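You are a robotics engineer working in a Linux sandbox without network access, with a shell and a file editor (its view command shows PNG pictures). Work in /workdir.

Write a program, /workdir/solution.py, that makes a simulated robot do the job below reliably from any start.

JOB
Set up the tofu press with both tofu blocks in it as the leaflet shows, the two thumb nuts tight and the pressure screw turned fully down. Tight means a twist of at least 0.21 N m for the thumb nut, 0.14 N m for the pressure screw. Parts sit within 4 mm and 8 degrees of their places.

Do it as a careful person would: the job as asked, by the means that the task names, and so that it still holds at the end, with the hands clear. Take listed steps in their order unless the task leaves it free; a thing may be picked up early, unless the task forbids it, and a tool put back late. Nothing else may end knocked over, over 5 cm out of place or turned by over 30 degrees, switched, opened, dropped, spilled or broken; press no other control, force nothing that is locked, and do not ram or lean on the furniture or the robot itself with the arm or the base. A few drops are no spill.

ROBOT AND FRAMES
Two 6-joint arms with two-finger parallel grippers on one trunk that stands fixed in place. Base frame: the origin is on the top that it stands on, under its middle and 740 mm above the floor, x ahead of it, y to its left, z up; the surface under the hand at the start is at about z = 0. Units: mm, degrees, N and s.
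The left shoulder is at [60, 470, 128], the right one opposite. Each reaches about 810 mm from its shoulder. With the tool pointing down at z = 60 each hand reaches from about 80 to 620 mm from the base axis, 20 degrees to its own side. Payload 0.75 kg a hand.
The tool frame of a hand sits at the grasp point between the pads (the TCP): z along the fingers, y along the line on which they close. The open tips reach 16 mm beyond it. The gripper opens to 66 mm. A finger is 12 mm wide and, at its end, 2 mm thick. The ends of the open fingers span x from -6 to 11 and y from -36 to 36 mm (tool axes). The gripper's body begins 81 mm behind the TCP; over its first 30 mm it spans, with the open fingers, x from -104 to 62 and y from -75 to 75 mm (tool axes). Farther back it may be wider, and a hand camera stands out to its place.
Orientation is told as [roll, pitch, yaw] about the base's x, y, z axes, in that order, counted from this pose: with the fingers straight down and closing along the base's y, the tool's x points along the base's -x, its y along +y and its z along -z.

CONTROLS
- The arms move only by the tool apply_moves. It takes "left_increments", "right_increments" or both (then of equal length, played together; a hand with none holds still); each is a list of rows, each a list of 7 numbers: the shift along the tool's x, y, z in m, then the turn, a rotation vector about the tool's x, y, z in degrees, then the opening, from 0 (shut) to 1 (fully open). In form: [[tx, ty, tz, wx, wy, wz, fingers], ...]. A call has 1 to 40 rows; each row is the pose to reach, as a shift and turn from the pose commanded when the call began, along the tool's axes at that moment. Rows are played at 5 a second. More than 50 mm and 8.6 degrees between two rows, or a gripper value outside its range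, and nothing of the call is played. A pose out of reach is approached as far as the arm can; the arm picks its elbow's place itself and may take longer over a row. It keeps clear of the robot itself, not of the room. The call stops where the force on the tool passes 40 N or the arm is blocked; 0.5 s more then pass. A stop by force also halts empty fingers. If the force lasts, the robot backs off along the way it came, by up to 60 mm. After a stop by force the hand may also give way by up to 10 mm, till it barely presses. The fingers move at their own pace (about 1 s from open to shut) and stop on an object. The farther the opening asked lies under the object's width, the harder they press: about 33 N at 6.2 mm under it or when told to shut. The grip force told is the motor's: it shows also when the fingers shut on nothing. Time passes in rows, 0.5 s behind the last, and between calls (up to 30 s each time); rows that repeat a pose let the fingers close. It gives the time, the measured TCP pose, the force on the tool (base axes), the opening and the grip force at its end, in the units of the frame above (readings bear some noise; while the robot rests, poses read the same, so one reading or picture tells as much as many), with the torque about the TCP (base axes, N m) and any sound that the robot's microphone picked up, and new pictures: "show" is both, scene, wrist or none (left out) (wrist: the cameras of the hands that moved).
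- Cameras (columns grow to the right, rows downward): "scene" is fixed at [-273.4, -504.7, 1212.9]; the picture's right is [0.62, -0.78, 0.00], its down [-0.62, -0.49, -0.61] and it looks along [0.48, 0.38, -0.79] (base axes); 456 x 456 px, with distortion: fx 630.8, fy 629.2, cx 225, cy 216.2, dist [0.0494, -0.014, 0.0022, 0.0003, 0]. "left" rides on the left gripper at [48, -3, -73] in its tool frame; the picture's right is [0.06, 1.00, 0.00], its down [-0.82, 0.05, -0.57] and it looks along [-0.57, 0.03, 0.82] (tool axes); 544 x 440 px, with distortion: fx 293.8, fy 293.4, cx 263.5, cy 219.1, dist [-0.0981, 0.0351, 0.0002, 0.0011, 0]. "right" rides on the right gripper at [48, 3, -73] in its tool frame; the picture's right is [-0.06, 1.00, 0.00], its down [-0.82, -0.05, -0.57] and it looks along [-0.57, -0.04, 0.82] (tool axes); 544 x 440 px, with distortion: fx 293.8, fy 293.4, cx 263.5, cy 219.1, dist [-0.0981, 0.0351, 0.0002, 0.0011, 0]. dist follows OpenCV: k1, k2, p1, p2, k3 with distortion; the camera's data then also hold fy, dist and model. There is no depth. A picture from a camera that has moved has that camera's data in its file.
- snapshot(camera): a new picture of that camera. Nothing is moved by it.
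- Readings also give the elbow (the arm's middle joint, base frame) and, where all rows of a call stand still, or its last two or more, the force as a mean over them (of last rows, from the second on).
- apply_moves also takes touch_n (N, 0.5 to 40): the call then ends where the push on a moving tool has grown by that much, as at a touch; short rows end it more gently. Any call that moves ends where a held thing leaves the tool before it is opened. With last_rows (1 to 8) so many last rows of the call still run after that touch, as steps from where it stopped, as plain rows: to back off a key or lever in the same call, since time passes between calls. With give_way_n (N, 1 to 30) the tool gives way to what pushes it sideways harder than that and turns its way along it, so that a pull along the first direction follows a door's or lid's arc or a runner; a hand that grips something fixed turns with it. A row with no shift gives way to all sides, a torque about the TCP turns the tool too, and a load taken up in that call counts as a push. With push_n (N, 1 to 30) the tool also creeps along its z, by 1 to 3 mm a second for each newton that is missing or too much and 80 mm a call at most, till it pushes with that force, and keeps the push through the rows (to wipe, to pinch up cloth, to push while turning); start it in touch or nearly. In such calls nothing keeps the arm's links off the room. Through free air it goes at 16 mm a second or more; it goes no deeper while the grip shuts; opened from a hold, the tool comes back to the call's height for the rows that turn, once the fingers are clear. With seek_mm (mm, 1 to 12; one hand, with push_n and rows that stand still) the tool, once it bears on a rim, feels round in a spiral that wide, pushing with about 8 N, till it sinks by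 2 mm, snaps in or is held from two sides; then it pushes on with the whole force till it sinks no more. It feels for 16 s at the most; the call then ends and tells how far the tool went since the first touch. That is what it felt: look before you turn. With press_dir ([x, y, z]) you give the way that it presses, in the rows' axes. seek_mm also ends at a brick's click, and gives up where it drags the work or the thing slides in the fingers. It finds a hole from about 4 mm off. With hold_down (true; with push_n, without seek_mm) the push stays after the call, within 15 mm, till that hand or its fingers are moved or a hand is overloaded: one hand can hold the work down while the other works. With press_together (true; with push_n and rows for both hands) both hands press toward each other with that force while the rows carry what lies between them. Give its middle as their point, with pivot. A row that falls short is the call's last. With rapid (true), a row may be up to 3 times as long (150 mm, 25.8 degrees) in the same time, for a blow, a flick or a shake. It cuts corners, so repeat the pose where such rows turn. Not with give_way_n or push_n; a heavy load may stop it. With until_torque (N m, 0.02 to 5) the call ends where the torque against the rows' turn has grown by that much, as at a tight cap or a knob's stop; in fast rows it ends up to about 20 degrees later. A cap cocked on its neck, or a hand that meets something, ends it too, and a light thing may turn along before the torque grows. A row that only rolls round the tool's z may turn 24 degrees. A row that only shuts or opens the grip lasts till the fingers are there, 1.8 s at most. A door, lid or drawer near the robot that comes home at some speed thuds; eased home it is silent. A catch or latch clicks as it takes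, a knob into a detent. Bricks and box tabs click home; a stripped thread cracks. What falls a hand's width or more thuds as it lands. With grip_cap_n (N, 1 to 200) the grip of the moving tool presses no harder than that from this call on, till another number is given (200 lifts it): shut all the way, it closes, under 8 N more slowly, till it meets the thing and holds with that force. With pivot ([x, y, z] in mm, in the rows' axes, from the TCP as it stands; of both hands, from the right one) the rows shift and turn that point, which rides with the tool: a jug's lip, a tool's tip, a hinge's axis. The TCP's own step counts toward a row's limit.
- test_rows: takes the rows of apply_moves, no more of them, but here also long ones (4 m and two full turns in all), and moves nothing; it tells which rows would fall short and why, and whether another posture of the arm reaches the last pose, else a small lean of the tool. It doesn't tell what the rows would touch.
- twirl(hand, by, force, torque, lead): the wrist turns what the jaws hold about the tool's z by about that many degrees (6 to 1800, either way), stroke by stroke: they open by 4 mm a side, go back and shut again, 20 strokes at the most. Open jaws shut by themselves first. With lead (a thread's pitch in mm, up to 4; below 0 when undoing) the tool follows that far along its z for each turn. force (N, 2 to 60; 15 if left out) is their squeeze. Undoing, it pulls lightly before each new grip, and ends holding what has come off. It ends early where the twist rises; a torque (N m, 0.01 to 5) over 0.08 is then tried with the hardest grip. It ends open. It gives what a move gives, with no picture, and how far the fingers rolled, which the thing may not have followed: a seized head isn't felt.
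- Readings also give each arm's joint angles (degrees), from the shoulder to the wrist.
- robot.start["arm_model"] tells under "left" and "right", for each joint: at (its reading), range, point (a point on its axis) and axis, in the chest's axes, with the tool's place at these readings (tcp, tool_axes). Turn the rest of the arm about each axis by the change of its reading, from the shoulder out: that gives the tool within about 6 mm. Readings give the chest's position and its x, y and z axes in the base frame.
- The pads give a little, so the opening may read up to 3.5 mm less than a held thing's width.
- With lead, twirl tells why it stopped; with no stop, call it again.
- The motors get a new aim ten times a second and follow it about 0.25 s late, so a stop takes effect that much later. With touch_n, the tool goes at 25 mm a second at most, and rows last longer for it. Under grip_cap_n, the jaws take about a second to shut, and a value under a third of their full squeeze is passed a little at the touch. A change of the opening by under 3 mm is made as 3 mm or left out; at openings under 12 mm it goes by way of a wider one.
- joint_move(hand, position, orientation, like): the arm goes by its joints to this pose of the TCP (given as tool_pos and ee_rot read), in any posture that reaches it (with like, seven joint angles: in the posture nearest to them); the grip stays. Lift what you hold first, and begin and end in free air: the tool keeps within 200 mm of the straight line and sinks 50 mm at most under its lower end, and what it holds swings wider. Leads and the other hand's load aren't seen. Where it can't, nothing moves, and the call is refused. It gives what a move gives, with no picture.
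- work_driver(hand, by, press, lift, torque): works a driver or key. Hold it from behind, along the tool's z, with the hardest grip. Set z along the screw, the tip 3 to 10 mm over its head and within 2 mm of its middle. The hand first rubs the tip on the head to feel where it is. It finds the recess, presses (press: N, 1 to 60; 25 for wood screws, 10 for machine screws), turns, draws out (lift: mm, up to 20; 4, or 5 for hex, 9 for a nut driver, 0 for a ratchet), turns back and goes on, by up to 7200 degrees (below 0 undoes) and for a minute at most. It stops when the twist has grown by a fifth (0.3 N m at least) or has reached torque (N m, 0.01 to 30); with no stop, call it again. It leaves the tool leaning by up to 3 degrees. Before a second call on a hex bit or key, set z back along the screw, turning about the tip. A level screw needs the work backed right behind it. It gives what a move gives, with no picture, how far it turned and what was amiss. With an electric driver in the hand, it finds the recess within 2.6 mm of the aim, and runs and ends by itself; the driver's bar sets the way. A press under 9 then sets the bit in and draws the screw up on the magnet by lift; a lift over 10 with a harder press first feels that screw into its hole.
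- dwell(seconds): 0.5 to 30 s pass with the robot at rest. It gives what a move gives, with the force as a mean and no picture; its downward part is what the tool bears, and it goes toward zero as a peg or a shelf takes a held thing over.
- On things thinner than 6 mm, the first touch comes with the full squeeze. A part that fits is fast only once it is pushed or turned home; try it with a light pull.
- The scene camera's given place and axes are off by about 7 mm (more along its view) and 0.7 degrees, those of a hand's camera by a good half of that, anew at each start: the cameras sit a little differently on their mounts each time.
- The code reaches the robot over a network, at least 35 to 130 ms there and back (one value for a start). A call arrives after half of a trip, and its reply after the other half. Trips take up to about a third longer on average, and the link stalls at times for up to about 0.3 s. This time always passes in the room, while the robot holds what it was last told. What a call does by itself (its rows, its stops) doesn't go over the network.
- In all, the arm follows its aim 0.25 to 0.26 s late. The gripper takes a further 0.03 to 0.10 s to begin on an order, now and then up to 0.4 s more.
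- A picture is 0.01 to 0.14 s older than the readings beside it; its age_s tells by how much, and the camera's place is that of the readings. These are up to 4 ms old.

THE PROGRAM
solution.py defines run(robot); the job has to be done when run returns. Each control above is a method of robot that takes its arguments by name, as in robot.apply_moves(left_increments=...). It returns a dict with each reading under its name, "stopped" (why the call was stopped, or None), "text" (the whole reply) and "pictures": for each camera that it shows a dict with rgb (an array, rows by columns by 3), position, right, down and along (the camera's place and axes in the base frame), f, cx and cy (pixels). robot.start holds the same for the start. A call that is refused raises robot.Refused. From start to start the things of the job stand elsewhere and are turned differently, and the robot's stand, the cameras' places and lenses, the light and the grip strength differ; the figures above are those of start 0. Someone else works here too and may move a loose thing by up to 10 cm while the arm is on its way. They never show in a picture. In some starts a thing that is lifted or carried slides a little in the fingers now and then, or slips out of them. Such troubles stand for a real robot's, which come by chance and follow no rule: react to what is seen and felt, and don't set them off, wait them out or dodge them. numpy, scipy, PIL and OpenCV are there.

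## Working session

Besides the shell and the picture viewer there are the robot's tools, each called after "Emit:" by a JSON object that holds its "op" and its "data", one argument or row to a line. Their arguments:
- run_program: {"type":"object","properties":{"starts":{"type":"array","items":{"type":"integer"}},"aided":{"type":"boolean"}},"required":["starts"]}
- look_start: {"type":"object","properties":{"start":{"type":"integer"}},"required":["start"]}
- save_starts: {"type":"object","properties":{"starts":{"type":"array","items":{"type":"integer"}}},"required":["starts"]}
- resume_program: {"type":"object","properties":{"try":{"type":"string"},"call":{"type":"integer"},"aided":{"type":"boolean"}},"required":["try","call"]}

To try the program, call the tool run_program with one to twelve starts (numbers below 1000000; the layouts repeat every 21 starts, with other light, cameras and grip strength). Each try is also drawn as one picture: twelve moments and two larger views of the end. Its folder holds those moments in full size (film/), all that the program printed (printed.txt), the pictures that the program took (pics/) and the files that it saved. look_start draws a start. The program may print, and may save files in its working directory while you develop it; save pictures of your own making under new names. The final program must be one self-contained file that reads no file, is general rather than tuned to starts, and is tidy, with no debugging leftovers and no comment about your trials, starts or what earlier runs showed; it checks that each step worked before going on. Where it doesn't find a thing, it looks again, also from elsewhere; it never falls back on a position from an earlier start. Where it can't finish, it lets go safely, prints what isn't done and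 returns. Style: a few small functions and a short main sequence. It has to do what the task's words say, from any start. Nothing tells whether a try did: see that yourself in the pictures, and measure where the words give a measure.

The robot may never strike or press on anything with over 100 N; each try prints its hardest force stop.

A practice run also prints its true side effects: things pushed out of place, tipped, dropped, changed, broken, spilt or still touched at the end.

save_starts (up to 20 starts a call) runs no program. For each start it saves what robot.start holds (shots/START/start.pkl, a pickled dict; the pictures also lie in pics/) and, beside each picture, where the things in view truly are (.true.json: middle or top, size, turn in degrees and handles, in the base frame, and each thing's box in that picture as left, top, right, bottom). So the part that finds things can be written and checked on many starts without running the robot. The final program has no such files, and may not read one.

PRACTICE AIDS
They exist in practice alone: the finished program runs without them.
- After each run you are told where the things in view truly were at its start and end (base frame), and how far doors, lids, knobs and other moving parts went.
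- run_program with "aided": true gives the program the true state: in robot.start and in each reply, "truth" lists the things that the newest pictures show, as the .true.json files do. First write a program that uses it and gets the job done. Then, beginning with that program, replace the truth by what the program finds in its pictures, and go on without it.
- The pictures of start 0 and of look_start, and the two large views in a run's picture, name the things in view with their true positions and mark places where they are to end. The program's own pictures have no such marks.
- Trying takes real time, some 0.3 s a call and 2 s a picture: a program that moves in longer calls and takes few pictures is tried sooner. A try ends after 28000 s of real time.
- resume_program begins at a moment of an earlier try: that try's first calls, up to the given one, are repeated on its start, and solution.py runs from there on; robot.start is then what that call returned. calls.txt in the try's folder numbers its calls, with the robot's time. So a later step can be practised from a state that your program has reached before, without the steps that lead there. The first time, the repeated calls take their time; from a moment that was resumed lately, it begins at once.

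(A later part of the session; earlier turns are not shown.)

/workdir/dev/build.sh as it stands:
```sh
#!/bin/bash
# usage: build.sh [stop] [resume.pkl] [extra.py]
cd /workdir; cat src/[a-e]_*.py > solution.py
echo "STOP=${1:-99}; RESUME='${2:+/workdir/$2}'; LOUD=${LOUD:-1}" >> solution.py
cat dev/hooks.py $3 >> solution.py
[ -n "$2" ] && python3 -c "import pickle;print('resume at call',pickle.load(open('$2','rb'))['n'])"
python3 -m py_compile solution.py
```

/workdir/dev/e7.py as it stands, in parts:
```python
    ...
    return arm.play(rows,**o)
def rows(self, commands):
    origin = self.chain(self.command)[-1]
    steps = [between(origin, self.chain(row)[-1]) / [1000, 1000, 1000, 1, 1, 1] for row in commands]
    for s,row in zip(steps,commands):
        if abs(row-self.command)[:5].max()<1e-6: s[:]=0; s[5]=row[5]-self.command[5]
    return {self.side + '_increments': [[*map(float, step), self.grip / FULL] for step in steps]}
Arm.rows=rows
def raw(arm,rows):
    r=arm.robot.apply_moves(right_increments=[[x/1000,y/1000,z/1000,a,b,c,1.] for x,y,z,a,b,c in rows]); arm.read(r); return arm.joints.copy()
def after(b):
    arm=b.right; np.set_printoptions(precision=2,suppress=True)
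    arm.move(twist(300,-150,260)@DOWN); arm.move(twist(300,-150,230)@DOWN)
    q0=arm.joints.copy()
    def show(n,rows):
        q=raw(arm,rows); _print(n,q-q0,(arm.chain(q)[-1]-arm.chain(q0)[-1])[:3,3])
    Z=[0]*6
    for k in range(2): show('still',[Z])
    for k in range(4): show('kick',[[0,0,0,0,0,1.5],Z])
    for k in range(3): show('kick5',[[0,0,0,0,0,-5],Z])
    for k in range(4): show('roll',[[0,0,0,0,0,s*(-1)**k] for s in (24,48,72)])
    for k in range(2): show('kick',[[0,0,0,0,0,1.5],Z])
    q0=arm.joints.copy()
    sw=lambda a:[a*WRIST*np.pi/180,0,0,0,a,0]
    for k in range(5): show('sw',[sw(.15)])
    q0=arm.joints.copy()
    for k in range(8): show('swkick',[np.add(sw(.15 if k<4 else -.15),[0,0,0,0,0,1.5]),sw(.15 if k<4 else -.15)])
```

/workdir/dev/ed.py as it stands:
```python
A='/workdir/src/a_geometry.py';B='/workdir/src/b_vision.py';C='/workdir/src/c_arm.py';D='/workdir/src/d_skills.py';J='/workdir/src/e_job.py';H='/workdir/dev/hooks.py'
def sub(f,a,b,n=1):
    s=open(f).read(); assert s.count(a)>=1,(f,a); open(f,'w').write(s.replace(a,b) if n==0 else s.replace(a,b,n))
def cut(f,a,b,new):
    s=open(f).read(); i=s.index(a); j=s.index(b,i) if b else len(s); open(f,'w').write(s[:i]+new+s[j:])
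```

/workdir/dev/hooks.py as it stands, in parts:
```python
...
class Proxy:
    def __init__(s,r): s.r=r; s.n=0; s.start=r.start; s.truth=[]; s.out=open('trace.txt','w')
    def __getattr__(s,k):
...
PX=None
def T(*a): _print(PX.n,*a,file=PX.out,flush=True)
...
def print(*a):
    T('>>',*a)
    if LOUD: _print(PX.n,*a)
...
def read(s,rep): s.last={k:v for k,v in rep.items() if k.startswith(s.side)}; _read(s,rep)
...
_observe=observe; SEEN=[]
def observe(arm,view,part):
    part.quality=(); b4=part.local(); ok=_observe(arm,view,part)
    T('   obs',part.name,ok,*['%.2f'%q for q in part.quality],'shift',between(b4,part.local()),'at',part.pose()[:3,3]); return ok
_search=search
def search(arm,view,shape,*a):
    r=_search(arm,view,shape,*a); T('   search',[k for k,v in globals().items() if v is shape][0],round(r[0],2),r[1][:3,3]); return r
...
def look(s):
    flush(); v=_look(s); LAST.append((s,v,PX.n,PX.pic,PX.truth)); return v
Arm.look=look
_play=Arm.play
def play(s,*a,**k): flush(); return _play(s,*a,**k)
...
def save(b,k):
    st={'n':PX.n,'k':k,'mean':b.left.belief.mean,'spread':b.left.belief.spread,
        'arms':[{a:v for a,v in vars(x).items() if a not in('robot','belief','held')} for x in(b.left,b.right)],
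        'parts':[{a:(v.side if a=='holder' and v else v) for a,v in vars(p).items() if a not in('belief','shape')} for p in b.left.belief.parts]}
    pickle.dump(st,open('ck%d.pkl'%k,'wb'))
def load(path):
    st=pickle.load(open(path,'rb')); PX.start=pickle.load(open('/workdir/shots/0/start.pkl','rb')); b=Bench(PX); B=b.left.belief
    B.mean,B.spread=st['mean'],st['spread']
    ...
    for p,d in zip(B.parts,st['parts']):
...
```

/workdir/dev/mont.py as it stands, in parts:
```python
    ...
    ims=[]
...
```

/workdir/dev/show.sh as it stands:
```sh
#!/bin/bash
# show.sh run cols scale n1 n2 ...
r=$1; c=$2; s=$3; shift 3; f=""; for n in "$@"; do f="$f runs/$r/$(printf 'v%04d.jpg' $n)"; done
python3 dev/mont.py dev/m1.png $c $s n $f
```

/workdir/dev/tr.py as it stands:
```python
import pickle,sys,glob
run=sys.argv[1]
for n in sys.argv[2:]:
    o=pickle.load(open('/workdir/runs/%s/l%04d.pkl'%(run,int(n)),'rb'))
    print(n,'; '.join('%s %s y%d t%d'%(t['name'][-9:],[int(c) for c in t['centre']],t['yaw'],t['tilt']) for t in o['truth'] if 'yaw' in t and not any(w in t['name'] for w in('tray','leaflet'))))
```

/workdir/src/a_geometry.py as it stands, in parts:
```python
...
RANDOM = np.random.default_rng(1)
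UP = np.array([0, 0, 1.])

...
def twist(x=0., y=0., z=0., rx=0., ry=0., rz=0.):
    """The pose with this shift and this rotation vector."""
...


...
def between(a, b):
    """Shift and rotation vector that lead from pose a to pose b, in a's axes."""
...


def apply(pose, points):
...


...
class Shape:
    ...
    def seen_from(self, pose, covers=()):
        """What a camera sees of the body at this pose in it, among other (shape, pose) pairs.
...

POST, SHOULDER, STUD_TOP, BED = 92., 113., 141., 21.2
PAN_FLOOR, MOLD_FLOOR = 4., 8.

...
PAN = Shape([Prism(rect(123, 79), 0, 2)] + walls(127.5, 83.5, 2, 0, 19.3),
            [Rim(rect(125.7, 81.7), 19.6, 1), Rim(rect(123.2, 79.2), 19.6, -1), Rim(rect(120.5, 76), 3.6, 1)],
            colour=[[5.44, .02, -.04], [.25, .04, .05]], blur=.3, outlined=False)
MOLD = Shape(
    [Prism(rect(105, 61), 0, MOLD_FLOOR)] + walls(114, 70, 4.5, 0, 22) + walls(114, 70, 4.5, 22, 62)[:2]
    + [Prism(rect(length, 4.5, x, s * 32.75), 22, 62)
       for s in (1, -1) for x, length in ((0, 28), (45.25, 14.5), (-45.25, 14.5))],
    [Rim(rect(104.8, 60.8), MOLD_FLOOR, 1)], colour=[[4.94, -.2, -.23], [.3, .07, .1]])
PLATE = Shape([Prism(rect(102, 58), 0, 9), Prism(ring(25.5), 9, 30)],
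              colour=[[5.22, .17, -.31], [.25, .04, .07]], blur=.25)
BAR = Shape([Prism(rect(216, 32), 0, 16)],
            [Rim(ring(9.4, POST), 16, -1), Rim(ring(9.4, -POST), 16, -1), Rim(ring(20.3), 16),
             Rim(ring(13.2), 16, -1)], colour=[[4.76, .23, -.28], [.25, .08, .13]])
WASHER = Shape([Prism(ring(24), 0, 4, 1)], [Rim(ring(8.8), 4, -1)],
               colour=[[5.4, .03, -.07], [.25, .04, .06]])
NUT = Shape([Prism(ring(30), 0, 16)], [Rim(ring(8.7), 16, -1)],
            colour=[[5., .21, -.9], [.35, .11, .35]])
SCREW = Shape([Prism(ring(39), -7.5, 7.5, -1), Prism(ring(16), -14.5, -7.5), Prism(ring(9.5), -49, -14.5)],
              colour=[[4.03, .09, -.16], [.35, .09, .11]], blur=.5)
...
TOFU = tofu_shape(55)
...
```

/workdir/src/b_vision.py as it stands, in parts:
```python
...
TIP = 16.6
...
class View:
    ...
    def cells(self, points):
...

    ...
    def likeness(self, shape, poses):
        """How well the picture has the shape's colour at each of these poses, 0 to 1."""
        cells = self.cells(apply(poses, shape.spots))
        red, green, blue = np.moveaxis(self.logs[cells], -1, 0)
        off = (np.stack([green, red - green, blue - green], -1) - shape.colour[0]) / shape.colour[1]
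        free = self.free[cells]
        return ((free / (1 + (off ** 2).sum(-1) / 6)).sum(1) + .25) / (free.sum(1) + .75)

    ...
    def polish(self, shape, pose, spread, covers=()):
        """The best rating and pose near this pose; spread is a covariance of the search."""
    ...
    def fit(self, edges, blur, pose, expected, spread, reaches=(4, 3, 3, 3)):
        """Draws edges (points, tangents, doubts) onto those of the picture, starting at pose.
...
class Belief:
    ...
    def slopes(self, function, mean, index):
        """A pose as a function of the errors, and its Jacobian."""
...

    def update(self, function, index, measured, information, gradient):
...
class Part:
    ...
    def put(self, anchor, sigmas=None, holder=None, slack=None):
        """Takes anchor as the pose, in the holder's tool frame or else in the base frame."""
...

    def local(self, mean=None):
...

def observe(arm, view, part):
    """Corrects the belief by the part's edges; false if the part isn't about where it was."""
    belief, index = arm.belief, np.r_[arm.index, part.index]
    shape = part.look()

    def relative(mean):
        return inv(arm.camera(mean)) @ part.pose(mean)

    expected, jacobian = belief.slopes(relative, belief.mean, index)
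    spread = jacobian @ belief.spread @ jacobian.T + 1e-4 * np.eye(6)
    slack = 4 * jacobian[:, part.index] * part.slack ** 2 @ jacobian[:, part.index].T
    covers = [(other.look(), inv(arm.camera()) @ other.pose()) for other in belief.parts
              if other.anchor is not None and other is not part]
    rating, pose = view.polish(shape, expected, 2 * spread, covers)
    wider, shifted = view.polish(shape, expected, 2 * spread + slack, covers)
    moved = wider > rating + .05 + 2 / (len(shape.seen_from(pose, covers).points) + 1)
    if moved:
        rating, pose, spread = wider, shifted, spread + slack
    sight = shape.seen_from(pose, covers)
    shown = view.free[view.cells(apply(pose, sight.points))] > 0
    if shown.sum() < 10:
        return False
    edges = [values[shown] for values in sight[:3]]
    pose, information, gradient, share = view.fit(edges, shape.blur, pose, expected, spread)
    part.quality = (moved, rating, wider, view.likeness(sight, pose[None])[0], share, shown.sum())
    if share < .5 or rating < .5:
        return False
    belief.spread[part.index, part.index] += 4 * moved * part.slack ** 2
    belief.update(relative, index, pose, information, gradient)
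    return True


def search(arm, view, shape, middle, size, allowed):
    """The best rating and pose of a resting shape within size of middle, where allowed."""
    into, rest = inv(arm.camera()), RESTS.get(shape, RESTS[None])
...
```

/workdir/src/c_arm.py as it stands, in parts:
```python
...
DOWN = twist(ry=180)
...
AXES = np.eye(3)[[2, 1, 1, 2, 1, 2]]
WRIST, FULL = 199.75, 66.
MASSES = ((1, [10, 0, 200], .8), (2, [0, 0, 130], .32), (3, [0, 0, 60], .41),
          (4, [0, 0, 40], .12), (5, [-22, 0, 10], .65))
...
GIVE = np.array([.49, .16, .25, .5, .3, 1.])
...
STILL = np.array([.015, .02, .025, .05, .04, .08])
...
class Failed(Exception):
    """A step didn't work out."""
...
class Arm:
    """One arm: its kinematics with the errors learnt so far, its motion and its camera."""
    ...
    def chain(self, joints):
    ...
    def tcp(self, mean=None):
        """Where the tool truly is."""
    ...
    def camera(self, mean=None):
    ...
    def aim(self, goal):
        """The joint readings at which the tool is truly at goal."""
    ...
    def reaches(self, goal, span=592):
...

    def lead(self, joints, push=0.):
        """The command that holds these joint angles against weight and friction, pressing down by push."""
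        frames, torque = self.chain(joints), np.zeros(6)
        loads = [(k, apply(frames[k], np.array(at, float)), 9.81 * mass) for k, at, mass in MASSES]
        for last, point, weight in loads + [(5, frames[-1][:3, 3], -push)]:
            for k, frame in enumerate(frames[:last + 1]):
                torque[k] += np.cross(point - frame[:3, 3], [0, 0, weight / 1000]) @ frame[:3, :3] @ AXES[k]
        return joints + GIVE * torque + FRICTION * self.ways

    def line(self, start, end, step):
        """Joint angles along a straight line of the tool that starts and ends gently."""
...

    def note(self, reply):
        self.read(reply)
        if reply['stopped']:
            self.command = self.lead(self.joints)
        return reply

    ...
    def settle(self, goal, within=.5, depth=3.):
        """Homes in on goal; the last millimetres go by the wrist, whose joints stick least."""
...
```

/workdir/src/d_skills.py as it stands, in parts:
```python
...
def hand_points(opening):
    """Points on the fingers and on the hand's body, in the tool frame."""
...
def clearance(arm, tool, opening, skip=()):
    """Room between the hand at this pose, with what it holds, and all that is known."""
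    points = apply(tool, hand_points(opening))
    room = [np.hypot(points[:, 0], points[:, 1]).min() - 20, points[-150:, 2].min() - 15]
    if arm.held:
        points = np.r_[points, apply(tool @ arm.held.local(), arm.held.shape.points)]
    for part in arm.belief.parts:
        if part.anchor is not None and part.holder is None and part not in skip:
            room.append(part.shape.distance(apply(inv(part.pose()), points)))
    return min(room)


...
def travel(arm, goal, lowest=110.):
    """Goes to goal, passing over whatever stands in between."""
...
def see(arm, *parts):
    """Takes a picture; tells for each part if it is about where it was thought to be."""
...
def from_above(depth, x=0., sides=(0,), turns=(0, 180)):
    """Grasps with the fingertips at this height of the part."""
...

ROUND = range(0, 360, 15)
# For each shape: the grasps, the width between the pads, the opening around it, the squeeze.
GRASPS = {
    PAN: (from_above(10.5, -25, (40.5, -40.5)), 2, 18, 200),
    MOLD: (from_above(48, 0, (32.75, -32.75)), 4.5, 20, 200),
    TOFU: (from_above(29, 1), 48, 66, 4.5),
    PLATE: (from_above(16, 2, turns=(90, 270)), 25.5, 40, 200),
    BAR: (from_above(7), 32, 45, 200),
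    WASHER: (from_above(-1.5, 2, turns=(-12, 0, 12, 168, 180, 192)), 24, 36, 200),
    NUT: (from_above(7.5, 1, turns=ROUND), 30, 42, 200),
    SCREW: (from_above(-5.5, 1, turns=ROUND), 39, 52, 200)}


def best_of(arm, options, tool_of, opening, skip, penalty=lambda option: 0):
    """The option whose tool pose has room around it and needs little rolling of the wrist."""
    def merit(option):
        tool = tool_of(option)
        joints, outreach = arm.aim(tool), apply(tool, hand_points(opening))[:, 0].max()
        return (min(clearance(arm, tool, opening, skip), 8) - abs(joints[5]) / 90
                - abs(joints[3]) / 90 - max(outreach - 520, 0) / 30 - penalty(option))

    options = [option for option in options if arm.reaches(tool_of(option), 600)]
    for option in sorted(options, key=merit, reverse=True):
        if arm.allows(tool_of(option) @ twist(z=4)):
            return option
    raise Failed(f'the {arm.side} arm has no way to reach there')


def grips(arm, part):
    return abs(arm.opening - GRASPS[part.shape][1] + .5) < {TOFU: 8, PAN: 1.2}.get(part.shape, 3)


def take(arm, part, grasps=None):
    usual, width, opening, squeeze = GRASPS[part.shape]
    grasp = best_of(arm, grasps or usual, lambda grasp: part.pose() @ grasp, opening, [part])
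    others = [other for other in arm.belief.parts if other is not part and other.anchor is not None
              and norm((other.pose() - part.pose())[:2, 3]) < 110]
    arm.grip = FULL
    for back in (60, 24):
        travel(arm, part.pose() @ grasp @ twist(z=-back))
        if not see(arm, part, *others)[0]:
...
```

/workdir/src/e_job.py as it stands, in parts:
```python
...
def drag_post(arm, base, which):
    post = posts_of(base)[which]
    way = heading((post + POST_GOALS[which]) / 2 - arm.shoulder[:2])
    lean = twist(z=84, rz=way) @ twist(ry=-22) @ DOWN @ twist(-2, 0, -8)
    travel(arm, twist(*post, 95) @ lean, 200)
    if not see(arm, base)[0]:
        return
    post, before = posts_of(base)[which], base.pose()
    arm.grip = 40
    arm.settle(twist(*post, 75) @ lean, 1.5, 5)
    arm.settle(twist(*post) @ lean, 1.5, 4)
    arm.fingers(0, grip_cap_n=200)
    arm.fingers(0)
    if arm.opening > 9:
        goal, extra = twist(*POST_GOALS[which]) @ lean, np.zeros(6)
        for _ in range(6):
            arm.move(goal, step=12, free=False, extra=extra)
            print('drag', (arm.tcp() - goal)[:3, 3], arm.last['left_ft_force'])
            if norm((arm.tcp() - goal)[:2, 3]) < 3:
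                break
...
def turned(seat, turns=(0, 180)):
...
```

```bash
cd /workdir && cp -r src dev/src_v1 && python3 - <<'EOF'
exec(open('dev/ed.py').read())
sub(H,"s.start=r.start;","s.start=r.start; s.Refused=r.Refused;")
sub(A,"POST, SHOULDER, STUD_TOP, BED = 92., 113., 141., 21.2\nPAN_FLOOR, MOLD_FLOOR = 4., 8.","POST, SHOULDER, STUD_TOP, BED = 92., 112.5, 141., 21.6\nPAN_FLOOR, MOLD_FLOOR = 4.4, 8.")
cut(C,"    def note(self, reply):","",'''    def rows(self, commands):
        origin = self.chain(self.command)[-1]
        return [between(origin, self.chain(row)[-1]) for row in commands]

    def ask(self, control, rows, **options):
        rows = [[*map(float, row / np.repeat([1000, 1], 3)), self.grip / FULL] for row in rows]
        try:
            return control(**{self.side + '_increments': rows}, **options)
        except self.robot.Refused as why:
            raise Failed(f'the {self.side} arm refused to move: {why}')

    def allows(self, goal):
        """Asks the robot whether the arm comes down to goal without meeting its own body."""
        path = [*np.linspace(self.joints, self.aim(twist(z=120) @ goal), 5)[2:], self.aim(goal)]
        return 'fall short' not in self.ask(self.robot.test_rows, self.rows(map(self.lead, path)))['text']

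    def play(self, rows, command, **options):
        reply = self.ask(self.robot.apply_moves, rows, **options)
        self.read(reply)
        self.command = self.joints.copy() if reply['stopped'] else command
        if reply['stopped'] and 'torque' not in reply['stopped']:
            raise Failed(f'the {self.side} arm was stopped: {reply["stopped"]}')
        return reply

    def move(self, *goals, step=40., free=True, extra=0.):
        """Moves through the goals; free says that the tool touches nothing as it starts."""
        if free:
            self.command = self.lead(self.joints)
        path, commands = [self.joints], []
        for goal in goals:
            path += self.line(path[-1], self.aim(goal), step)
        last = self.joints
        for joints in path[1:] + path[-1:]:
            moves = abs(joints - last) > STILL
            self.ways, last = np.where(moves, np.sign(joints - last), self.ways), np.where(moves, joints, last)
            commands.append(self.lead(last) + extra)
        for first in range(0, len(commands), 40):
            batch = commands[first:first + 40]
            self.play(self.rows(batch), batch[-1])

    def glide(self, goal, point=ORIGIN, way=-UP):
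        """Brings a point of the tool along way to its goal in short steps; false if it is held up.

        The wrist does the steering, as its joints stick least.
        """
        def miss():
            return apply(goal, point) - apply(self.tcp(), point)

        lag = 0.
        while (left := miss() @ way) > 1.2 and lag < 4.5:
            tool, step = self.tcp(), max(left / np.ceil(left / 5), 2.2)
            wrist = apply(tool, -WRIST * UP)
            lever = apply(tool, point) - wrist
            aside = miss() - way * (miss() @ lever) / (way @ lever)
            turn = np.degrees(np.cross(lever, aside)) / (lever @ lever) + tool[:3, 2] * between(tool, goal)[5]
            swung = twist(*wrist, *turn) @ twist(*-wrist) @ tool
            if norm(between(swung, goal)[3:5]) > 1.2 and left > 12:
                swung, aside = twist(*-way * left) @ goal, 0 * aside
            self.move(twist(*way * (step - aside @ way)) @ swung)
            lag = max(lag + step - left + miss() @ way - .5, 0)
            if self.trace: self.trace(left, miss(), between(self.tcp(), goal)[3:], lag)
        return left < 2

    def roll(self, angle, step=24., **options):
        """Turns the last joint to this reading."""
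        by = angle - self.command[5]
        rows = np.linspace(0, by, int(abs(by) / step) + 2)[1:, None] * np.eye(6)[5]
        self.ways[5] = np.sign(by)
        return self.play(rows, self.command + rows[-1], **options)

    def fingers(self, opening, **options):
        self.grip = float(np.clip(opening, 0, FULL))
        self.play(np.zeros((2, 6)), self.command, **options)
''')
sub(C,"    def lead(self, joints, push=0.):\n        \"\"\"The command that holds these joint angles against weight and friction, pressing down by push.\"\"\"","    def lead(self, joints):\n        \"\"\"The command that holds these joint angles against weight and friction.\"\"\"")
cut(C,"        loads = [(k, apply","        return joints + GIVE",'''        for last, at, mass in MASSES:
            point = apply(frames[last], np.array(at, float))
            for k, frame in enumerate(frames[:last + 1]):
                torque[k] += np.cross(point - frame[:3, 3], UP * mass * .00981) @ frame[:3, :3] @ AXES[k]
''')
sub(A,"UP = np.array([0, 0, 1.])","ORIGIN, UP = np.zeros(3), np.array([0, 0, 1.])")
sub(H,"_play=Arm.play","Arm.trace=staticmethod(lambda left,m,r,lag:T('      glide %.1f'%left,m,r,'lag %.1f'%lag))\n_play=Arm.play")

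cut(B,"def observe(arm","def search(",'''def observe(arm, view, part):
    """Corrects the belief by the part's edges; false if the part isn't about where it was."""
    belief, index, shape = arm.belief, np.r_[arm.index, part.index], part.look()
    covers = [(other.look(), inv(arm.camera()) @ other.pose()) for other in belief.parts
              if other.anchor is not None and other is not part]

    def relative(mean):
        return inv(arm.camera(mean)) @ part.pose(mean)

    def match(spread):
        rating, pose = view.polish(shape, expected, 2 * spread, covers)
        sight = shape.seen_from(pose, covers)
        shown = view.free[view.cells(apply(pose, sight.points))] > 0
        if shown.sum() < 10 or rating < .48:
            return 0, rating, shown.sum()
        *found, share = view.fit([values[shown] for values in sight[:3]], shape.blur, pose, expected, spread)
        return share, rating, shown.sum(), *found

    expected, jacobian = belief.slopes(relative, belief.mean, index)
    spread = jacobian @ belief.spread @ jacobian.T + 1e-4 * np.eye(6)
    slack = 4 * jacobian[:, part.index] * part.slack ** 2 @ jacobian[:, part.index].T
    stayed = match(spread)
    moved = match(spread + slack) if stayed[0] < .9 else stayed
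    has_moved = moved[0] + moved[1] > stayed[0] + stayed[1] + .1 + 4 / (moved[2] + 1)
    share, _, _, *found = moved if has_moved else stayed
    part.quality = (has_moved, *stayed[:3], *moved[:3])
    if share < .5:
        return False
    belief.spread[part.index, part.index] += 4 * has_moved * part.slack ** 2
    belief.update(relative, index, *found)
    return True


''')
sub(B,".sum(1) + .25) / (free.sum(1) + .75)",".sum(1) + .45) / (free.sum(1) + .75)")

cut(D,"ROUND = range","",'''ROUND = range(0, 360, 15)
Grip = namedtuple('Grip', 'grasps width opening')
GRIPS = {
    PAN: Grip(from_above(10.5, -25, (40.5, -40.5)), 2, 18),
    MOLD: Grip(from_above(48, 0, (32.75, -32.75)), 4.5, 20),
    TOFU: Grip(from_above(29, 1), 48, 66),
    PLATE: Grip(from_above(16, 2, turns=(90, 270)), 25.5, 40),
    BAR: Grip(from_above(7), 32, 45),
    WASHER: Grip(from_above(-1.5, 2, turns=(-12, 0, 12, 168, 180, 192)), 24, 36),
    NUT: Grip(from_above(5, 2, turns=ROUND), 28.5, 44),
    SCREW: Grip(from_above(-6, 2, turns=ROUND), 38, 54)}
ASLANT = [twist(rz=turn) @ twist(ry=-slant) @ DOWN @ twist(-2, 0, 9 - TIP)
          for slant in (55, 65, 75) for turn in range(0, 360, 9)]


def best_of(arm, options, tool_of, opening, skip, penalty=lambda tool: 0):
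    """The option whose tool pose has room around it and needs little rolling of the wrist."""
    def merit(option):
        tool = tool_of(option)
        joints, outreach = arm.aim(tool), apply(tool, hand_points(opening))[:, 0].max()
        return (min(clearance(arm, tool, opening, skip), 8) - abs(joints[5]) / 90 - abs(joints[3]) / 90
                - max(35 - joints[4], 0) / 8 - max(outreach - 520, 0) / 30 - penalty(tool))

    options = [option for option in options if arm.reaches(tool_of(option), 600)]
    for option in sorted(options, key=merit, reverse=True):
        if arm.allows(tool_of(option) @ twist(z=4)):
            return option
    raise Failed(f'the {arm.side} arm has no way to reach there')


def grips(arm, part):
    return abs(arm.opening - GRIPS[part.shape].width + .5) < {TOFU: 8, PAN: 1.2}.get(part.shape, 3)


def pinch(arm, part, force=200):
    """Shuts the fingers on the part; tofu is met slowly and only just held."""
    for opening in (57, 53, 49, 45) if part.shape is TOFU else (0, 0):
        arm.fingers(opening, grip_cap_n=6 if part.shape is TOFU else force)
    if not grips(arm, part):
        raise Failed(f'the fingers shut to {arm.opening:.0f} mm on the {part.name}')


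def take(arm, part, grasps=None, penalty=lambda tool: 0, lift=40):
    usual, _, opening = GRIPS[part.shape]
    grasp = best_of(arm, grasps or usual, lambda grasp: part.pose() @ grasp, opening, [part], penalty)
    others = [other for other in arm.belief.parts if other is not part and other.anchor is not None
              and norm((other.pose() - part.pose())[:2, 3]) < 110]
    for back, arm.grip in ((62, FULL), (26, opening + 6)):
        travel(arm, part.pose() @ grasp @ twist(z=-back))
        if not see(arm, part, *others)[0]:
            part.anchor = None
            raise Failed(f'the {part.name} is no longer there')
    goal, arm.grip = part.pose() @ grasp, opening
    if not arm.glide(goal, way=goal[:3, 2]) and norm(between(arm.tcp(), goal)[:3]) > 4:
        raise Failed(f'the fingers could not get round the {part.name}')
    pinch(arm, part)
    x, _, z, _, pitch, _ = between(arm.tcp(), goal)
    part.put(twist(x, 0, z, ry=pitch) @ inv(grasp), (.5, .3, .4, 1.5, 2, 1), arm)
    arm.held = part
    if lift:
        arm.move(twist(z=lift) @ arm.tcp(), step=15)
    check_held(arm)


def check_held(arm, *others):
    if not see(arm, *others, arm.held)[-1]:
        raise Failed(f'the {arm.held.name} is not seen in the fingers')


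def release(arm):
    part, arm.held = arm.held, None
    part.put(part.pose())
    arm.fingers(max(GRIPS[part.shape].width + 10, 16))
    arm.fingers(arm.grip)


def insert(arm, targets, seats, entry, final):
    """Lowers the held part to final above its seat; at entry above it, it meets the rim."""
    part = arm.held
    foot = UP * part.shape.points[:, 2].min()

    def goal(height, chosen=None):
        return twist(z=height) @ targets[-1].pose() @ (seat if chosen is None else chosen) @ inv(part.local())

    def lower(height):
        arm.glide(goal(height), apply(part.local(), foot))
        return (part.pose() - goal(0) @ part.local())[2, 3]

    seat = best_of(arm, seats, lambda seat: goal(entry + 10, seat), arm.opening, [])
    travel(arm, goal(entry + 40))
    check_held(arm, *targets)
    for _ in range(5):
        arm.move(goal(entry + 22))
        lower(entry + 9)
        check_held(arm, *targets)
        height = lower(max(entry - 5, final))
        print('entered', round(height - entry, 1), (arm.tcp() - goal(0))[:2, 3])
        if height < max(entry - 3, final + 1.5):
            break
        arm.move(goal(entry + 32), free=False)
        check_held(arm, *targets)
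    else:
        raise Failed(f'the {part.name} does not go in')
    height = lower(final)
    print('lowered', round(height - final, 1), (arm.tcp() - goal(0))[:2, 3])
    return seat


def confirm(arm, part, targets, seat, within=3.):
    """Backs off and looks whether the part sits on its seat."""
    arm.move(twist(z=45) @ arm.tcp(), step=20, free=False)
    part.put(targets[-1].pose() @ seat, (1.5, 1.5, .5, .3, .3, 1.5), slack=(3, 3, 3, 3, 3, 3))
    arm.fingers(FULL)
    seen = see(arm, *targets, part)[-1]
    off = between(targets[-1].pose() @ seat, part.pose())
    print(part.name, 'off', off)
    if not seen:
        part.anchor = None
    if not seen or norm(off[:2]) > within or abs(off[2]) > 3.5 or norm(off[3:5]) > 3:
        raise Failed(f'the {part.name} does not sit right')
''')
sub(D,"    room = [np.hypot(points[:, 0], points[:, 1]).min() - 20, points[-150:, 2].min() - 15]",
      "    room = [np.hypot(points[:, 0], points[:, 1]).min() - 20, points[-150:, 2].min() - 15, points[:, 2].min()]")
sub(J,"    arm.settle(twist(*post, 75) @ lean, 1.5, 5)\n    arm.settle(twist(*post) @ lean, 1.5, 4)\n","    arm.move(twist(*post, 75) @ lean)\n    arm.move(twist(*post, 14) @ lean, step=20)\n    arm.glide(twist(*post) @ lean)\n")
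sub(J,"GRASPS","GRIPS",0) if 'GRASPS' in open(J).read() else None
EOF
cat > dev/e8.py <<'EOF'
def zs(name):
    t=[t for t in PX.truth if name in t['name']]; return [(u['centre'],u['yaw'],u['tilt']) for u in t]
def after(b):
    arm=b.right; part=b.screw
    for p in b.belief.parts if hasattr(b,'belief') else arm.belief.parts:
        if p.shape is NUT: p.anchor=None
    arm.grip=FULL; arm.move(twist(z=60)@arm.tcp())
    print(part.pose()[:3,3],part.pose()[:3,2],b.holder.pose()[:3,3])
    take(arm,part,ASLANT,lambda tool:8*abs(tool[2,1]),lift=70)
    print('joints',arm.joints,zs('screw'))
    save(b,30)
    seat=insert(arm,[b.holder],turned(twist(z=53),ROUND),22,4)
    print('joints',arm.joints,zs('screw'))
    save(b,31)
    release(arm); arm.move(arm.tcp()@twist(z=-40),step=15,free=False)
    see(arm); print(zs('screw'))
    travel(arm,b.holder.pose()@twist(z=130,rz=0)@DOWN); see(arm); print(zs('screw'),b.holder.pose()[:3,3])
    save(b,32)
EOF
LOUD=1 dev/build.sh 10 runs/021_start1/ck21.pkl dev/e8.py
```

```text
resume at call 494
```

Emit:
{"op": "resume_program", "data": {
  "try": "021_start1",
  "call": 494,
  "aided": true
}}

```text
start 1: the program ran to its end; ended at 695 s after 1 calls; force stops 0; side effects: none; picture: runs/024_start1/film.png
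truly, at the start (base frame, mm): tofu press base middle [340.0, 75.0, 71.0], turned -12.0 degrees; drip pan middle [263.0, 399.0, 14.0], turned -94.0 degrees; tofu mold middle [366.0, 416.0, 35.0], turned -94.0 degrees; tofu block middle [355.0, 303.0, 24.0], turned 139.0 degrees; tofu block middle [458.0, 341.0, 24.0], turned -94.0 degrees; pressing plate middle [250.0, -147.0, 19.0], turned -78.0 degrees; cross bar middle [326.0, -201.0, 12.0], turned -89.0 degrees; nylon washer middle [423.0, -129.0, 15.0], turned -89.0 degrees; nylon washer middle [424.0, -189.0, 15.0], turned -89.0 degrees; thumb nut middle [377.0, -181.0, 12.0], turned 116.0 degrees; thumb nut middle [275.0, -237.0, 12.0], turned 100.0 degrees; pressure screw middle [386.0, -313.0, 24.0], turned -99.0 degrees; beige prep tray middle [359.0, -200.0, 15.0], turned -89.0 degrees; blue prep tray middle [358.0, 383.0, 6.0], turned -94.0 degrees; tofu press leaflet middle [643.0, 184.0, 133.0], turned -88.0 degrees
truly, at the end (base frame, mm): tofu press base middle [234.0, -8.0, 71.0], turned 0.0 degrees; drip pan middle [235.0, -8.0, 32.0], turned 0.0 degrees; tofu mold middle [238.0, -9.0, 57.0], turned 0.0 degrees; tofu block middle [264.0, -9.0, 54.0], turned 179.0 degrees; tofu block middle [211.0, -9.0, 54.0], turned 0.0 degrees; pressing plate middle [239.0, -8.0, 89.0], turned 0.0 degrees; cross bar middle [235.0, -7.0, 120.0], turned -180.0 degrees; nylon washer middle [143.0, -8.0, 130.0], turned -31.0 degrees; thumb nut middle [326.0, -8.0, 140.0], turned 111.0 degrees; thumb nut middle [275.0, -237.0, 12.0], turned 100.0 degrees; pressure screw middle [388.0, -313.0, 24.0], turned -9.0 degrees; blue prep tray middle [358.0, 383.0, 6.0], turned -94.0 degrees; beige prep tray middle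 [359.0, -200.0, 15.0], turned -89.0 degrees; napkin middle [322.0, 614.0, 17.0], its own corners [[263.0, 677.0, 1.0], [244.0, 537.0, 1.0], [401.0, 548.0, 1.0], [384.0, 694.0, 1.0]], 25% lying open; tofu press leaflet middle [643.0, 184.0, 133.0], turned -88.0 degrees
494 == end
495 [ 391.2 -297.4   24.2] [ 0.2  1.  -0. ] [ 432.4 -269.    -1.1]
495 ^
  File "solution.py", line 805, in merit
    return (min(clearance(arm, tool, opening, skip), 8) - abs(joints[5]) / 90 - abs(joints[3]) / 90
                ~~~~~~~~~^^^^^^^^^^^^^^^^^^^^^^^^^^
  File "solution.py", line 696, in clearance
    points = np.r_[points, apply(tool @ arm.held.local(), arm.held.shape.points)]
                                        ~~~~~~~~~~~~~~^^
  File "solution.py", line 407, in local
    return self.pivot @ twist(*errors) @ inv(self.pivot) @ self.anchor
           ~~~~~~~~~~~~~~~~~~~~~~~~~~~~~~~~~~~~~~~~~~~~~~^~~~~~~~~~~~~
ValueError: matmul: Input operand 1 does not have enough dimensions (has 0, gufunc core with signature (n?,k),(k,m?)->(n?,m?) requires 1)
```

```bash
cd /workdir && sed -i 's/if p.shape is NUT: p.anchor=None/if p.shape is NUT: p.anchor=None; p.holder=None; arm.held=None/' dev/e8.py && LOUD=1 dev/build.sh 10 runs/021_start1/ck21.pkl dev/e8.py
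```

```text
resume at call 494
```

Emit:
{"op": "resume_program", "data": {
  "try": "021_start1",
  "call": 494,
  "aided": true
}}

```text
start 1: the program ran to its end; ended at 778 s after 76 calls; force stops 0; side effects: tp screw is still touched; picture: runs/025_start1/film.png
truly, at the start (base frame, mm): tofu press base middle [340.0, 75.0, 71.0], turned -12.0 degrees; drip pan middle [263.0, 399.0, 14.0], turned -94.0 degrees; tofu mold middle [366.0, 416.0, 35.0], turned -94.0 degrees; tofu block middle [355.0, 303.0, 24.0], turned 139.0 degrees; tofu block middle [458.0, 341.0, 24.0], turned -94.0 degrees; pressing plate middle [250.0, -147.0, 19.0], turned -78.0 degrees; cross bar middle [326.0, -201.0, 12.0], turned -89.0 degrees; nylon washer middle [423.0, -129.0, 15.0], turned -89.0 degrees; nylon washer middle [424.0, -189.0, 15.0], turned -89.0 degrees; thumb nut middle [377.0, -181.0, 12.0], turned 116.0 degrees; thumb nut middle [275.0, -237.0, 12.0], turned 100.0 degrees; pressure screw middle [386.0, -313.0, 24.0], turned -99.0 degrees; beige prep tray middle [359.0, -200.0, 15.0], turned -89.0 degrees; blue prep tray middle [358.0, 383.0, 6.0], turned -94.0 degrees; tofu press leaflet middle [643.0, 184.0, 133.0], turned -88.0 degrees
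truly, at the end (base frame, mm): tofu press base middle [234.0, -8.0, 71.0], turned 0.0 degrees; drip pan middle [235.0, -8.0, 32.0], turned 0.0 degrees; tofu mold middle [238.0, -9.0, 57.0], turned 0.0 degrees; tofu block middle [264.0, -9.0, 54.0], turned 179.0 degrees; tofu block middle [211.0, -9.0, 54.0], turned 0.0 degrees; pressing plate middle [239.0, -8.0, 89.0], turned 0.0 degrees; cross bar middle [235.0, -7.0, 120.0], turned -180.0 degrees; nylon washer middle [326.0, -8.0, 130.0], turned -53.0 degrees; nylon washer middle [143.0, -8.0, 130.0], turned -31.0 degrees; thumb nut middle [326.0, -8.0, 140.0], turned 111.0 degrees; pressure screw middle [426.0, -267.0, 84.0], turned 115.0 degrees; beige prep tray middle [359.0, -200.0, 15.0], turned -89.0 degrees; blue prep tray middle [358.0, 383.0, 6.0], turned -94.0 degrees; napkin middle [322.0, 614.0, 17.0], its own corners [[263.0, 677.0, 1.0], [244.0, 537.0, 1.0], [401.0, 548.0, 1.0], [384.0, 694.0, 1.0]], 25% lying open
494 == end
495 [ 391.2 -297.4   24.2] [ 0.2  1.  -0. ] [ 432.4 -269.    -1.1]
511 joints [ 41.4  15.  100.3 -24.   77.5 -30.5] [([389.0, -314.0, 91.0], -11.0, 90)]
521 entered 3.1 [1.6 1.4]
533 entered 3.5 [-0.1  0.5]
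545 entered 3.4 [ 0.3 -1. ]
557 entered 3.5 [ 0.9 -0.5]
568 entered 3.1 [ 0.1 -0.8]
570 Traceback (most recent call last):
  File "solution.py", line 1131, in run
    if 'after' in globals(): after(b)
                             ~~~~~^^^
  File "solution.py", line 1145, in after
    seat=insert(arm,[b.holder],turned(twist(z=53),ROUND),22,4)
  File "solution.py", line 887, in insert
    raise Failed(f'the {part.name} does not go in')
<run_path>.Failed: the pressure screw does not go in
```

```bash
cd /workdir && sed -n '1,62p' runs/025_start1/trace.txt | cut -c1-170; ls runs/025_start1/v*.jpg | tr '\n' ' '
```

```text
494 >> == end
495 apply r [317.8 -11.6 210.6] F [-4.5 -8.1 -3.2] M 0.04 op 66.0 0.1 
495 >> [ 391.2 -297.4   24.2] [ 0.2  1.  -0. ] [ 432.4 -269.    -1.1]
496 test every row is in reach
497 apply r [ 385.3 -251.6  104.7] F [ 4.1  5.5 -0.4] M -0.07 op 66.0 0.1 
498 apply r [ 386.5 -250.3   79.1] F [0.6 0.2 2.6] M 0.01 op 66.0 0.0 
499    obs pressure screw True 0.00 0.72 0.61 91.00 0.59 0.61 77.00 shift [-2.1  0.1  0.3 -0.3 -1.  -1.2] at [ 391.1 -297.1   26.3]
499    obs screw holder True 1.00 0.60 0.83 88.00 0.77 0.86 88.00 shift [ 3.5  0.7 -3.   0.4  0.2 -0.2] at [ 431.6 -265.5   -4. ]
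500 apply r [ 383.  -273.4   51.2] F [ 5.2  5.3 -2.2] M 0.0 op 60.1 0.0 
501    obs pressure screw True 0.00 0.79 0.75 84.00 0.76 0.77 86.00 shift [ 0.6  0.   0.  -0.1 -0.2 -1.4] at [ 391.1 -297.    25.8]
501    obs screw holder True 0.00 0.72 0.80 78.00 0.71 0.79 89.00 shift [ 0.6  0.4  1.9  0.  -0.1  0.4] at [ 431.2 -264.8   -1.9]
502 apply r [ 384.5 -275.1   47.1] F [1.  0.2 2. ] M 0.0 op 54.0 0.0 
502       glide 26.9 [  3.6  -9.1 -20. ] [ 0.5 -0.3  0.2] lag 0.0
503 apply r [ 386.7 -276.9   42.6] F [1.7 1.3 2.3] M -0.05 op 54.0 0.0 
503       glide 22.2 [  1.4  -7.3 -15.5] [ 0.4 -0.3  0.1] lag 0.0
504 apply r [ 386.4 -278.6   40. ] F [1.3 1.1 2.4] M 0.0 op 54.0 0.1 
504       glide 17.1 [  1.7  -5.6 -12.8] [ 0.7 -0.  -0.2] lag 0.7
505 apply r [ 386.2 -279.8   35.6] F [0.1 0.3 2.4] M -0.02 op 54.0 0.0 
505       glide 14.1 [ 1.9 -4.4 -8.4] [ 0.8  0.2 -0. ] lag 0.5
506 apply r [ 387.6 -281.5   30.8] F [0.4 1.7 1.7] M -0.08 op 54.0 0.1 
506       glide 9.6 [ 0.5 -2.7 -3.6] [ 0.9  0.3 -0. ] lag 0.0
507 apply r [ 387.9 -284.1   27.3] F [0.  1.4 1.7] M -0.01 op 54.0 0.0 
507       glide 4.4 [ 0.1 -0.1 -0.1] [ 0.4 -0.   0.1] lag 0.0
508 apply r [ 387.9 -285.3   27. ] F [1.7 3.  4.3] M -0.06 op 38.2 33.0 {'grip_cap_n': 200}
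509 apply r [ 388.  -285.5   27. ] F [1.1 2.5 5. ] M -0.05 op 38.2 33.3 {'grip_cap_n': 200}
510 apply r [ 389.4 -285.8   94.4] F [-0.1  0.1 -3.7] M 0.01 op 38.2 33.0 
511    obs pressure screw True 0.00 0.71 0.72 63.00 0.71 0.62 77.00 shift [-0.4  0.  -1.4 -0.4 -1.6  0. ] at [ 391.9 -298.3   93.6]
511 >> joints [ 41.4  15.  100.3 -24.   77.5 -30.5] [([389.0, -314.0, 91.0], -11.0, 90)]
512 test every row is in reach
513 apply r [ 430.3 -254.6  113.8] F [-5.5 -6.3  0.5] M 0.09 op 38.2 32.4 
514    obs screw holder False 0.00 0.00 0.18 0.00 0.00 0.18 0.00 shift [ 0.  0.  0. -0.  0.  0.] at [ 431.2 -264.8   -2. ]
514    obs pressure screw True 0.00 0.79 0.69 65.00 0.84 0.67 63.00 shift [-0.1 -0.  -0.1  0.1 -0.   0.1] at [ 431.5 -265.3  115. ]
515 apply r [ 429.6 -255.4   94.9] F [-0.1  0.3  0.9] M -0.06 op 38.2 32.9 
516 apply r [ 430.1 -255.    89.7] F [1.6 1.5 0.9] M -0.02 op 38.2 32.4 
516       glide 13.7 [-0.2  0.4 -8.5] [ 0.4 -0.3  0. ] lag 0.0
517 apply r [ 429.4 -255.4   86. ] F [-1.8 -0.6  0.8] M -0.02 op 38.2 32.6 
517       glide 8.5 [ 0.7  0.8 -4.8] [ 0.1 -0.3  0.1] lag 0.1
518 apply r [ 430.8 -254.1   81.4] F [-0.3 -0.9  1.4] M 0.0 op 38.2 32.7 
518       glide 4.8 [-0.8 -0.8 -0.1] [ 0.4 -0.7  0.1] lag 0.0
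519    obs screw holder True 1.00 0.00 0.35 24.00 0.82 0.67 39.00 shift [-7.4  4.8  4.4 -0.3  0.8 -0.4] at [ 426.6 -272.3    2.4]
519    obs pressure screw True 0.00 0.80 0.68 65.00 0.82 0.64 82.00 shift [-0.1  0.  -0.   0.1 -0.1  0.1] at [ 432.3 -264.6   82. ]
520 apply r [ 428.4 -258.8   79.9] F [0.8 0.9 5.4] M 0.11 op 38.2 33.3 
520       glide 9.6 [-3.8 -1.2 -8.3] [-0.2  1.6 -0.6] lag 3.0
521 apply r [ 426.7 -260.2   79.6] F [0.7 0.3 9.2] M 0.06 op 38.2 32.5 
521       glide 8.3 [-1.8  0.8 -8.1] [-0.8  2.3 -0.5] lag 6.5
521 >> entered 3.1 [1.6 1.4]
522 apply r [ 425.2 -259.4  101.7] F [ 5.8  6.8 -3.2] M 0.07 op 38.2 32.4 
523    obs screw holder False 0.00 0.00 0.18 0.00 0.00 0.26 39.00 shift [ 0. -0.  0.  0.  0. -0.] at [ 426.6 -272.4    2.4]
523    obs pressure screw True 0.00 0.84 0.67 62.00 0.86 0.67 63.00 shift [-0.1  0.  -0.   0.1 -0.  -0. ] at [ 426.3 -269.7  102.6]
524 apply r [ 425.5 -261.5   97.9] F [ 5.4  6.4 -2.1] M -0.02 op 38.1 32.8 
525 apply r [ 423.5 -263.3   93. ] F [3.  2.9 0.4] M -0.01 op 38.1 32.5 
525       glide 12.1 [ 1.7  1.7 -7.2] [-0.1 -0.2  0.1] lag 0.0
526 apply r [ 425.2 -262.6   91. ] F [2.8 2.5 1.1] M 0.01 op 38.4 32.7 
526       glide 7.2 [-0.5  0.5 -5.1] [ 0.4 -0.7 -0.3] lag 1.0
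527 apply r [ 425.1 -262.2   89.8] F [-1.9 -2.1  0.6] M 0.04 op 38.2 32.7 
527       glide 5.1 [-0.5 -0.1 -3.9] [ 0.5 -0.9 -0.4] lag 1.9
528 apply r [ 425.1 -262.5   87.4] F [0.7 0.5 2.2] M -0.02 op 38.4 32.4 
528       glide 3.9 [-0.2  0.1 -1.5] [ 0.3 -1.1 -0.1] lag 2.9
529 apply r [ 424.8 -263.    85.3] F [0.3 0.1 2.1] M -0.03 op 38.4 33.0 
529       glide 1.5 [0.1 0.7 0.6] [ 0.4 -1.  -0. ] lag 2.5
530    obs screw holder True 0.00 0.91 0.54 19.00 0.91 0.54 19.00 shift [-0.1 -0.1 -0.1 -0.2  0.  -0. ] at [ 426.7 -272.5    2.3]
530    obs pressure screw True 0.00 0.85 0.67 64.00 0.75 0.64 65.00 shift [-0.  0. -0.  0. -0. -0.] at [ 426.2 -273.5   86.3]
runs/025_start1/v0499.jpg runs/025_start1/v0501.jpg runs/025_start1/v0511.jpg runs/025_start1/v0514.jpg runs/025_start1/v0519.jpg runs/025_start1/v0523.jpg runs/025_start1/v0530.jpg runs/025_start1/v0535.jpg runs/025_start1/v0542.jpg runs/025_start1/v0547.jpg runs/025_start1/v0554.jpg runs/025_start1/v0559.jpg runs/025_start1/v0565.jpg runs/025_start1/v0570.jpg 
```

```bash
cd /workdir && dev/show.sh 025_start1 3 0.6 499 501 511 514 519 530
```

```text
(no output)
```

View /workdir/dev/m1.png

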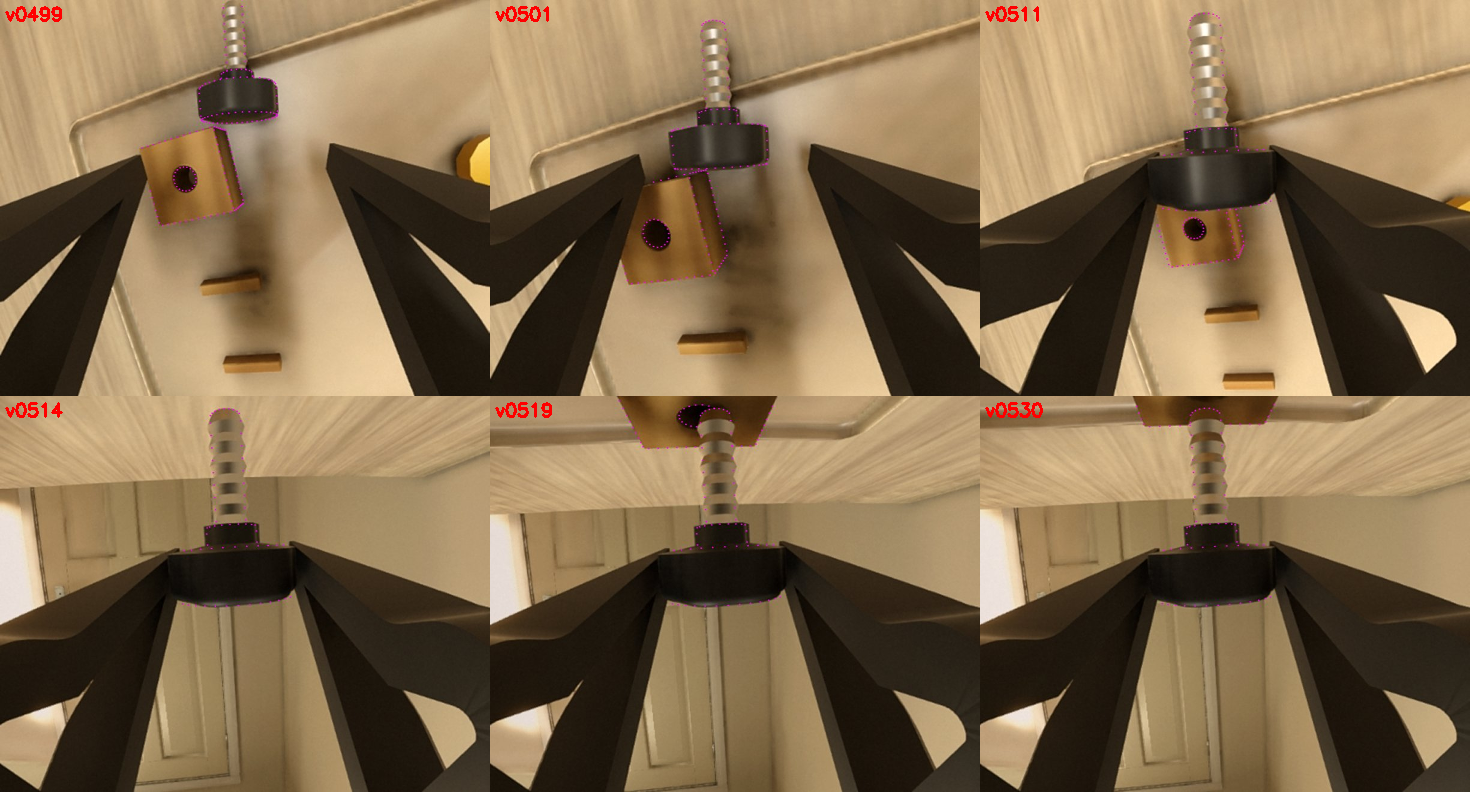

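```bash
cd /workdir && python3 dev/tr.py 025_start1 499 501 511 514 519 523 530 542 554 565 | sed 's/ress base.*ure screw/screw/' | cut -c1-150; grep 'obs screw holder True' runs/025_start1/trace.txt | cut -c1-170 | tail -5; python3 - <<'EOF'
import pickle,cv2,numpy as np
ims=[]
for n in (519,530,542,565):
    o=pickle.load(open('/workdir/runs/025_start1/l%04d.pkl'%n,'rb'))
    ims.append(cv2.resize(o['pic']['rgb'][:90,150:360,::-1],None,fx=3.3,fy=3.3,interpolation=cv2.INTER_CUBIC))
cv2.imwrite('/workdir/dev/m1.png',np.vstack([np.hstack(ims[:2]),np.hstack(ims[2:])]))
EOF
```

```text
499 screw [388, -313, 24] y-9 t90
501 screw [388, -313, 24] y-9 t90
511 screw [389, -314, 91] y-11 t90
514 screw [432, -259, 92] y115 t2
519 screw [433, -258, 59] y116 t3
523 screw [427, -265, 80] y115 t2
530 screw [427, -267, 64] y115 t3
542 screw [427, -268, 64] y115 t2
554 screw [427, -266, 64] y115 t2
565 screw [428, -267, 64] y115 t2
519    obs screw holder True 1.00 0.00 0.35 24.00 0.82 0.67 39.00 shift [-7.4  4.8  4.4 -0.3  0.8 -0.4] at [ 426.6 -272.3    2.4]
530    obs screw holder True 0.00 0.91 0.54 19.00 0.91 0.54 19.00 shift [-0.1 -0.1 -0.1 -0.2  0.  -0. ] at [ 426.7 -272.5    2.3]
542    obs screw holder True 0.00 0.94 0.53 18.00 0.94 0.53 18.00 shift [ 0. -0. -0. -0. -0. -0.] at [ 426.8 -272.4    2.3]
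554    obs screw holder True 0.00 0.78 0.58 23.00 0.91 0.55 24.00 shift [ 0.  -0.   0.1 -0.  -0.1 -0. ] at [ 426.8 -272.4    2.4]
565    obs screw holder True 0.00 0.99 0.53 17.00 0.99 0.53 17.00 shift [-0.1 -0.   0.1 -0.   0.  -0. ] at [ 426.8 -272.5    2.5]
```

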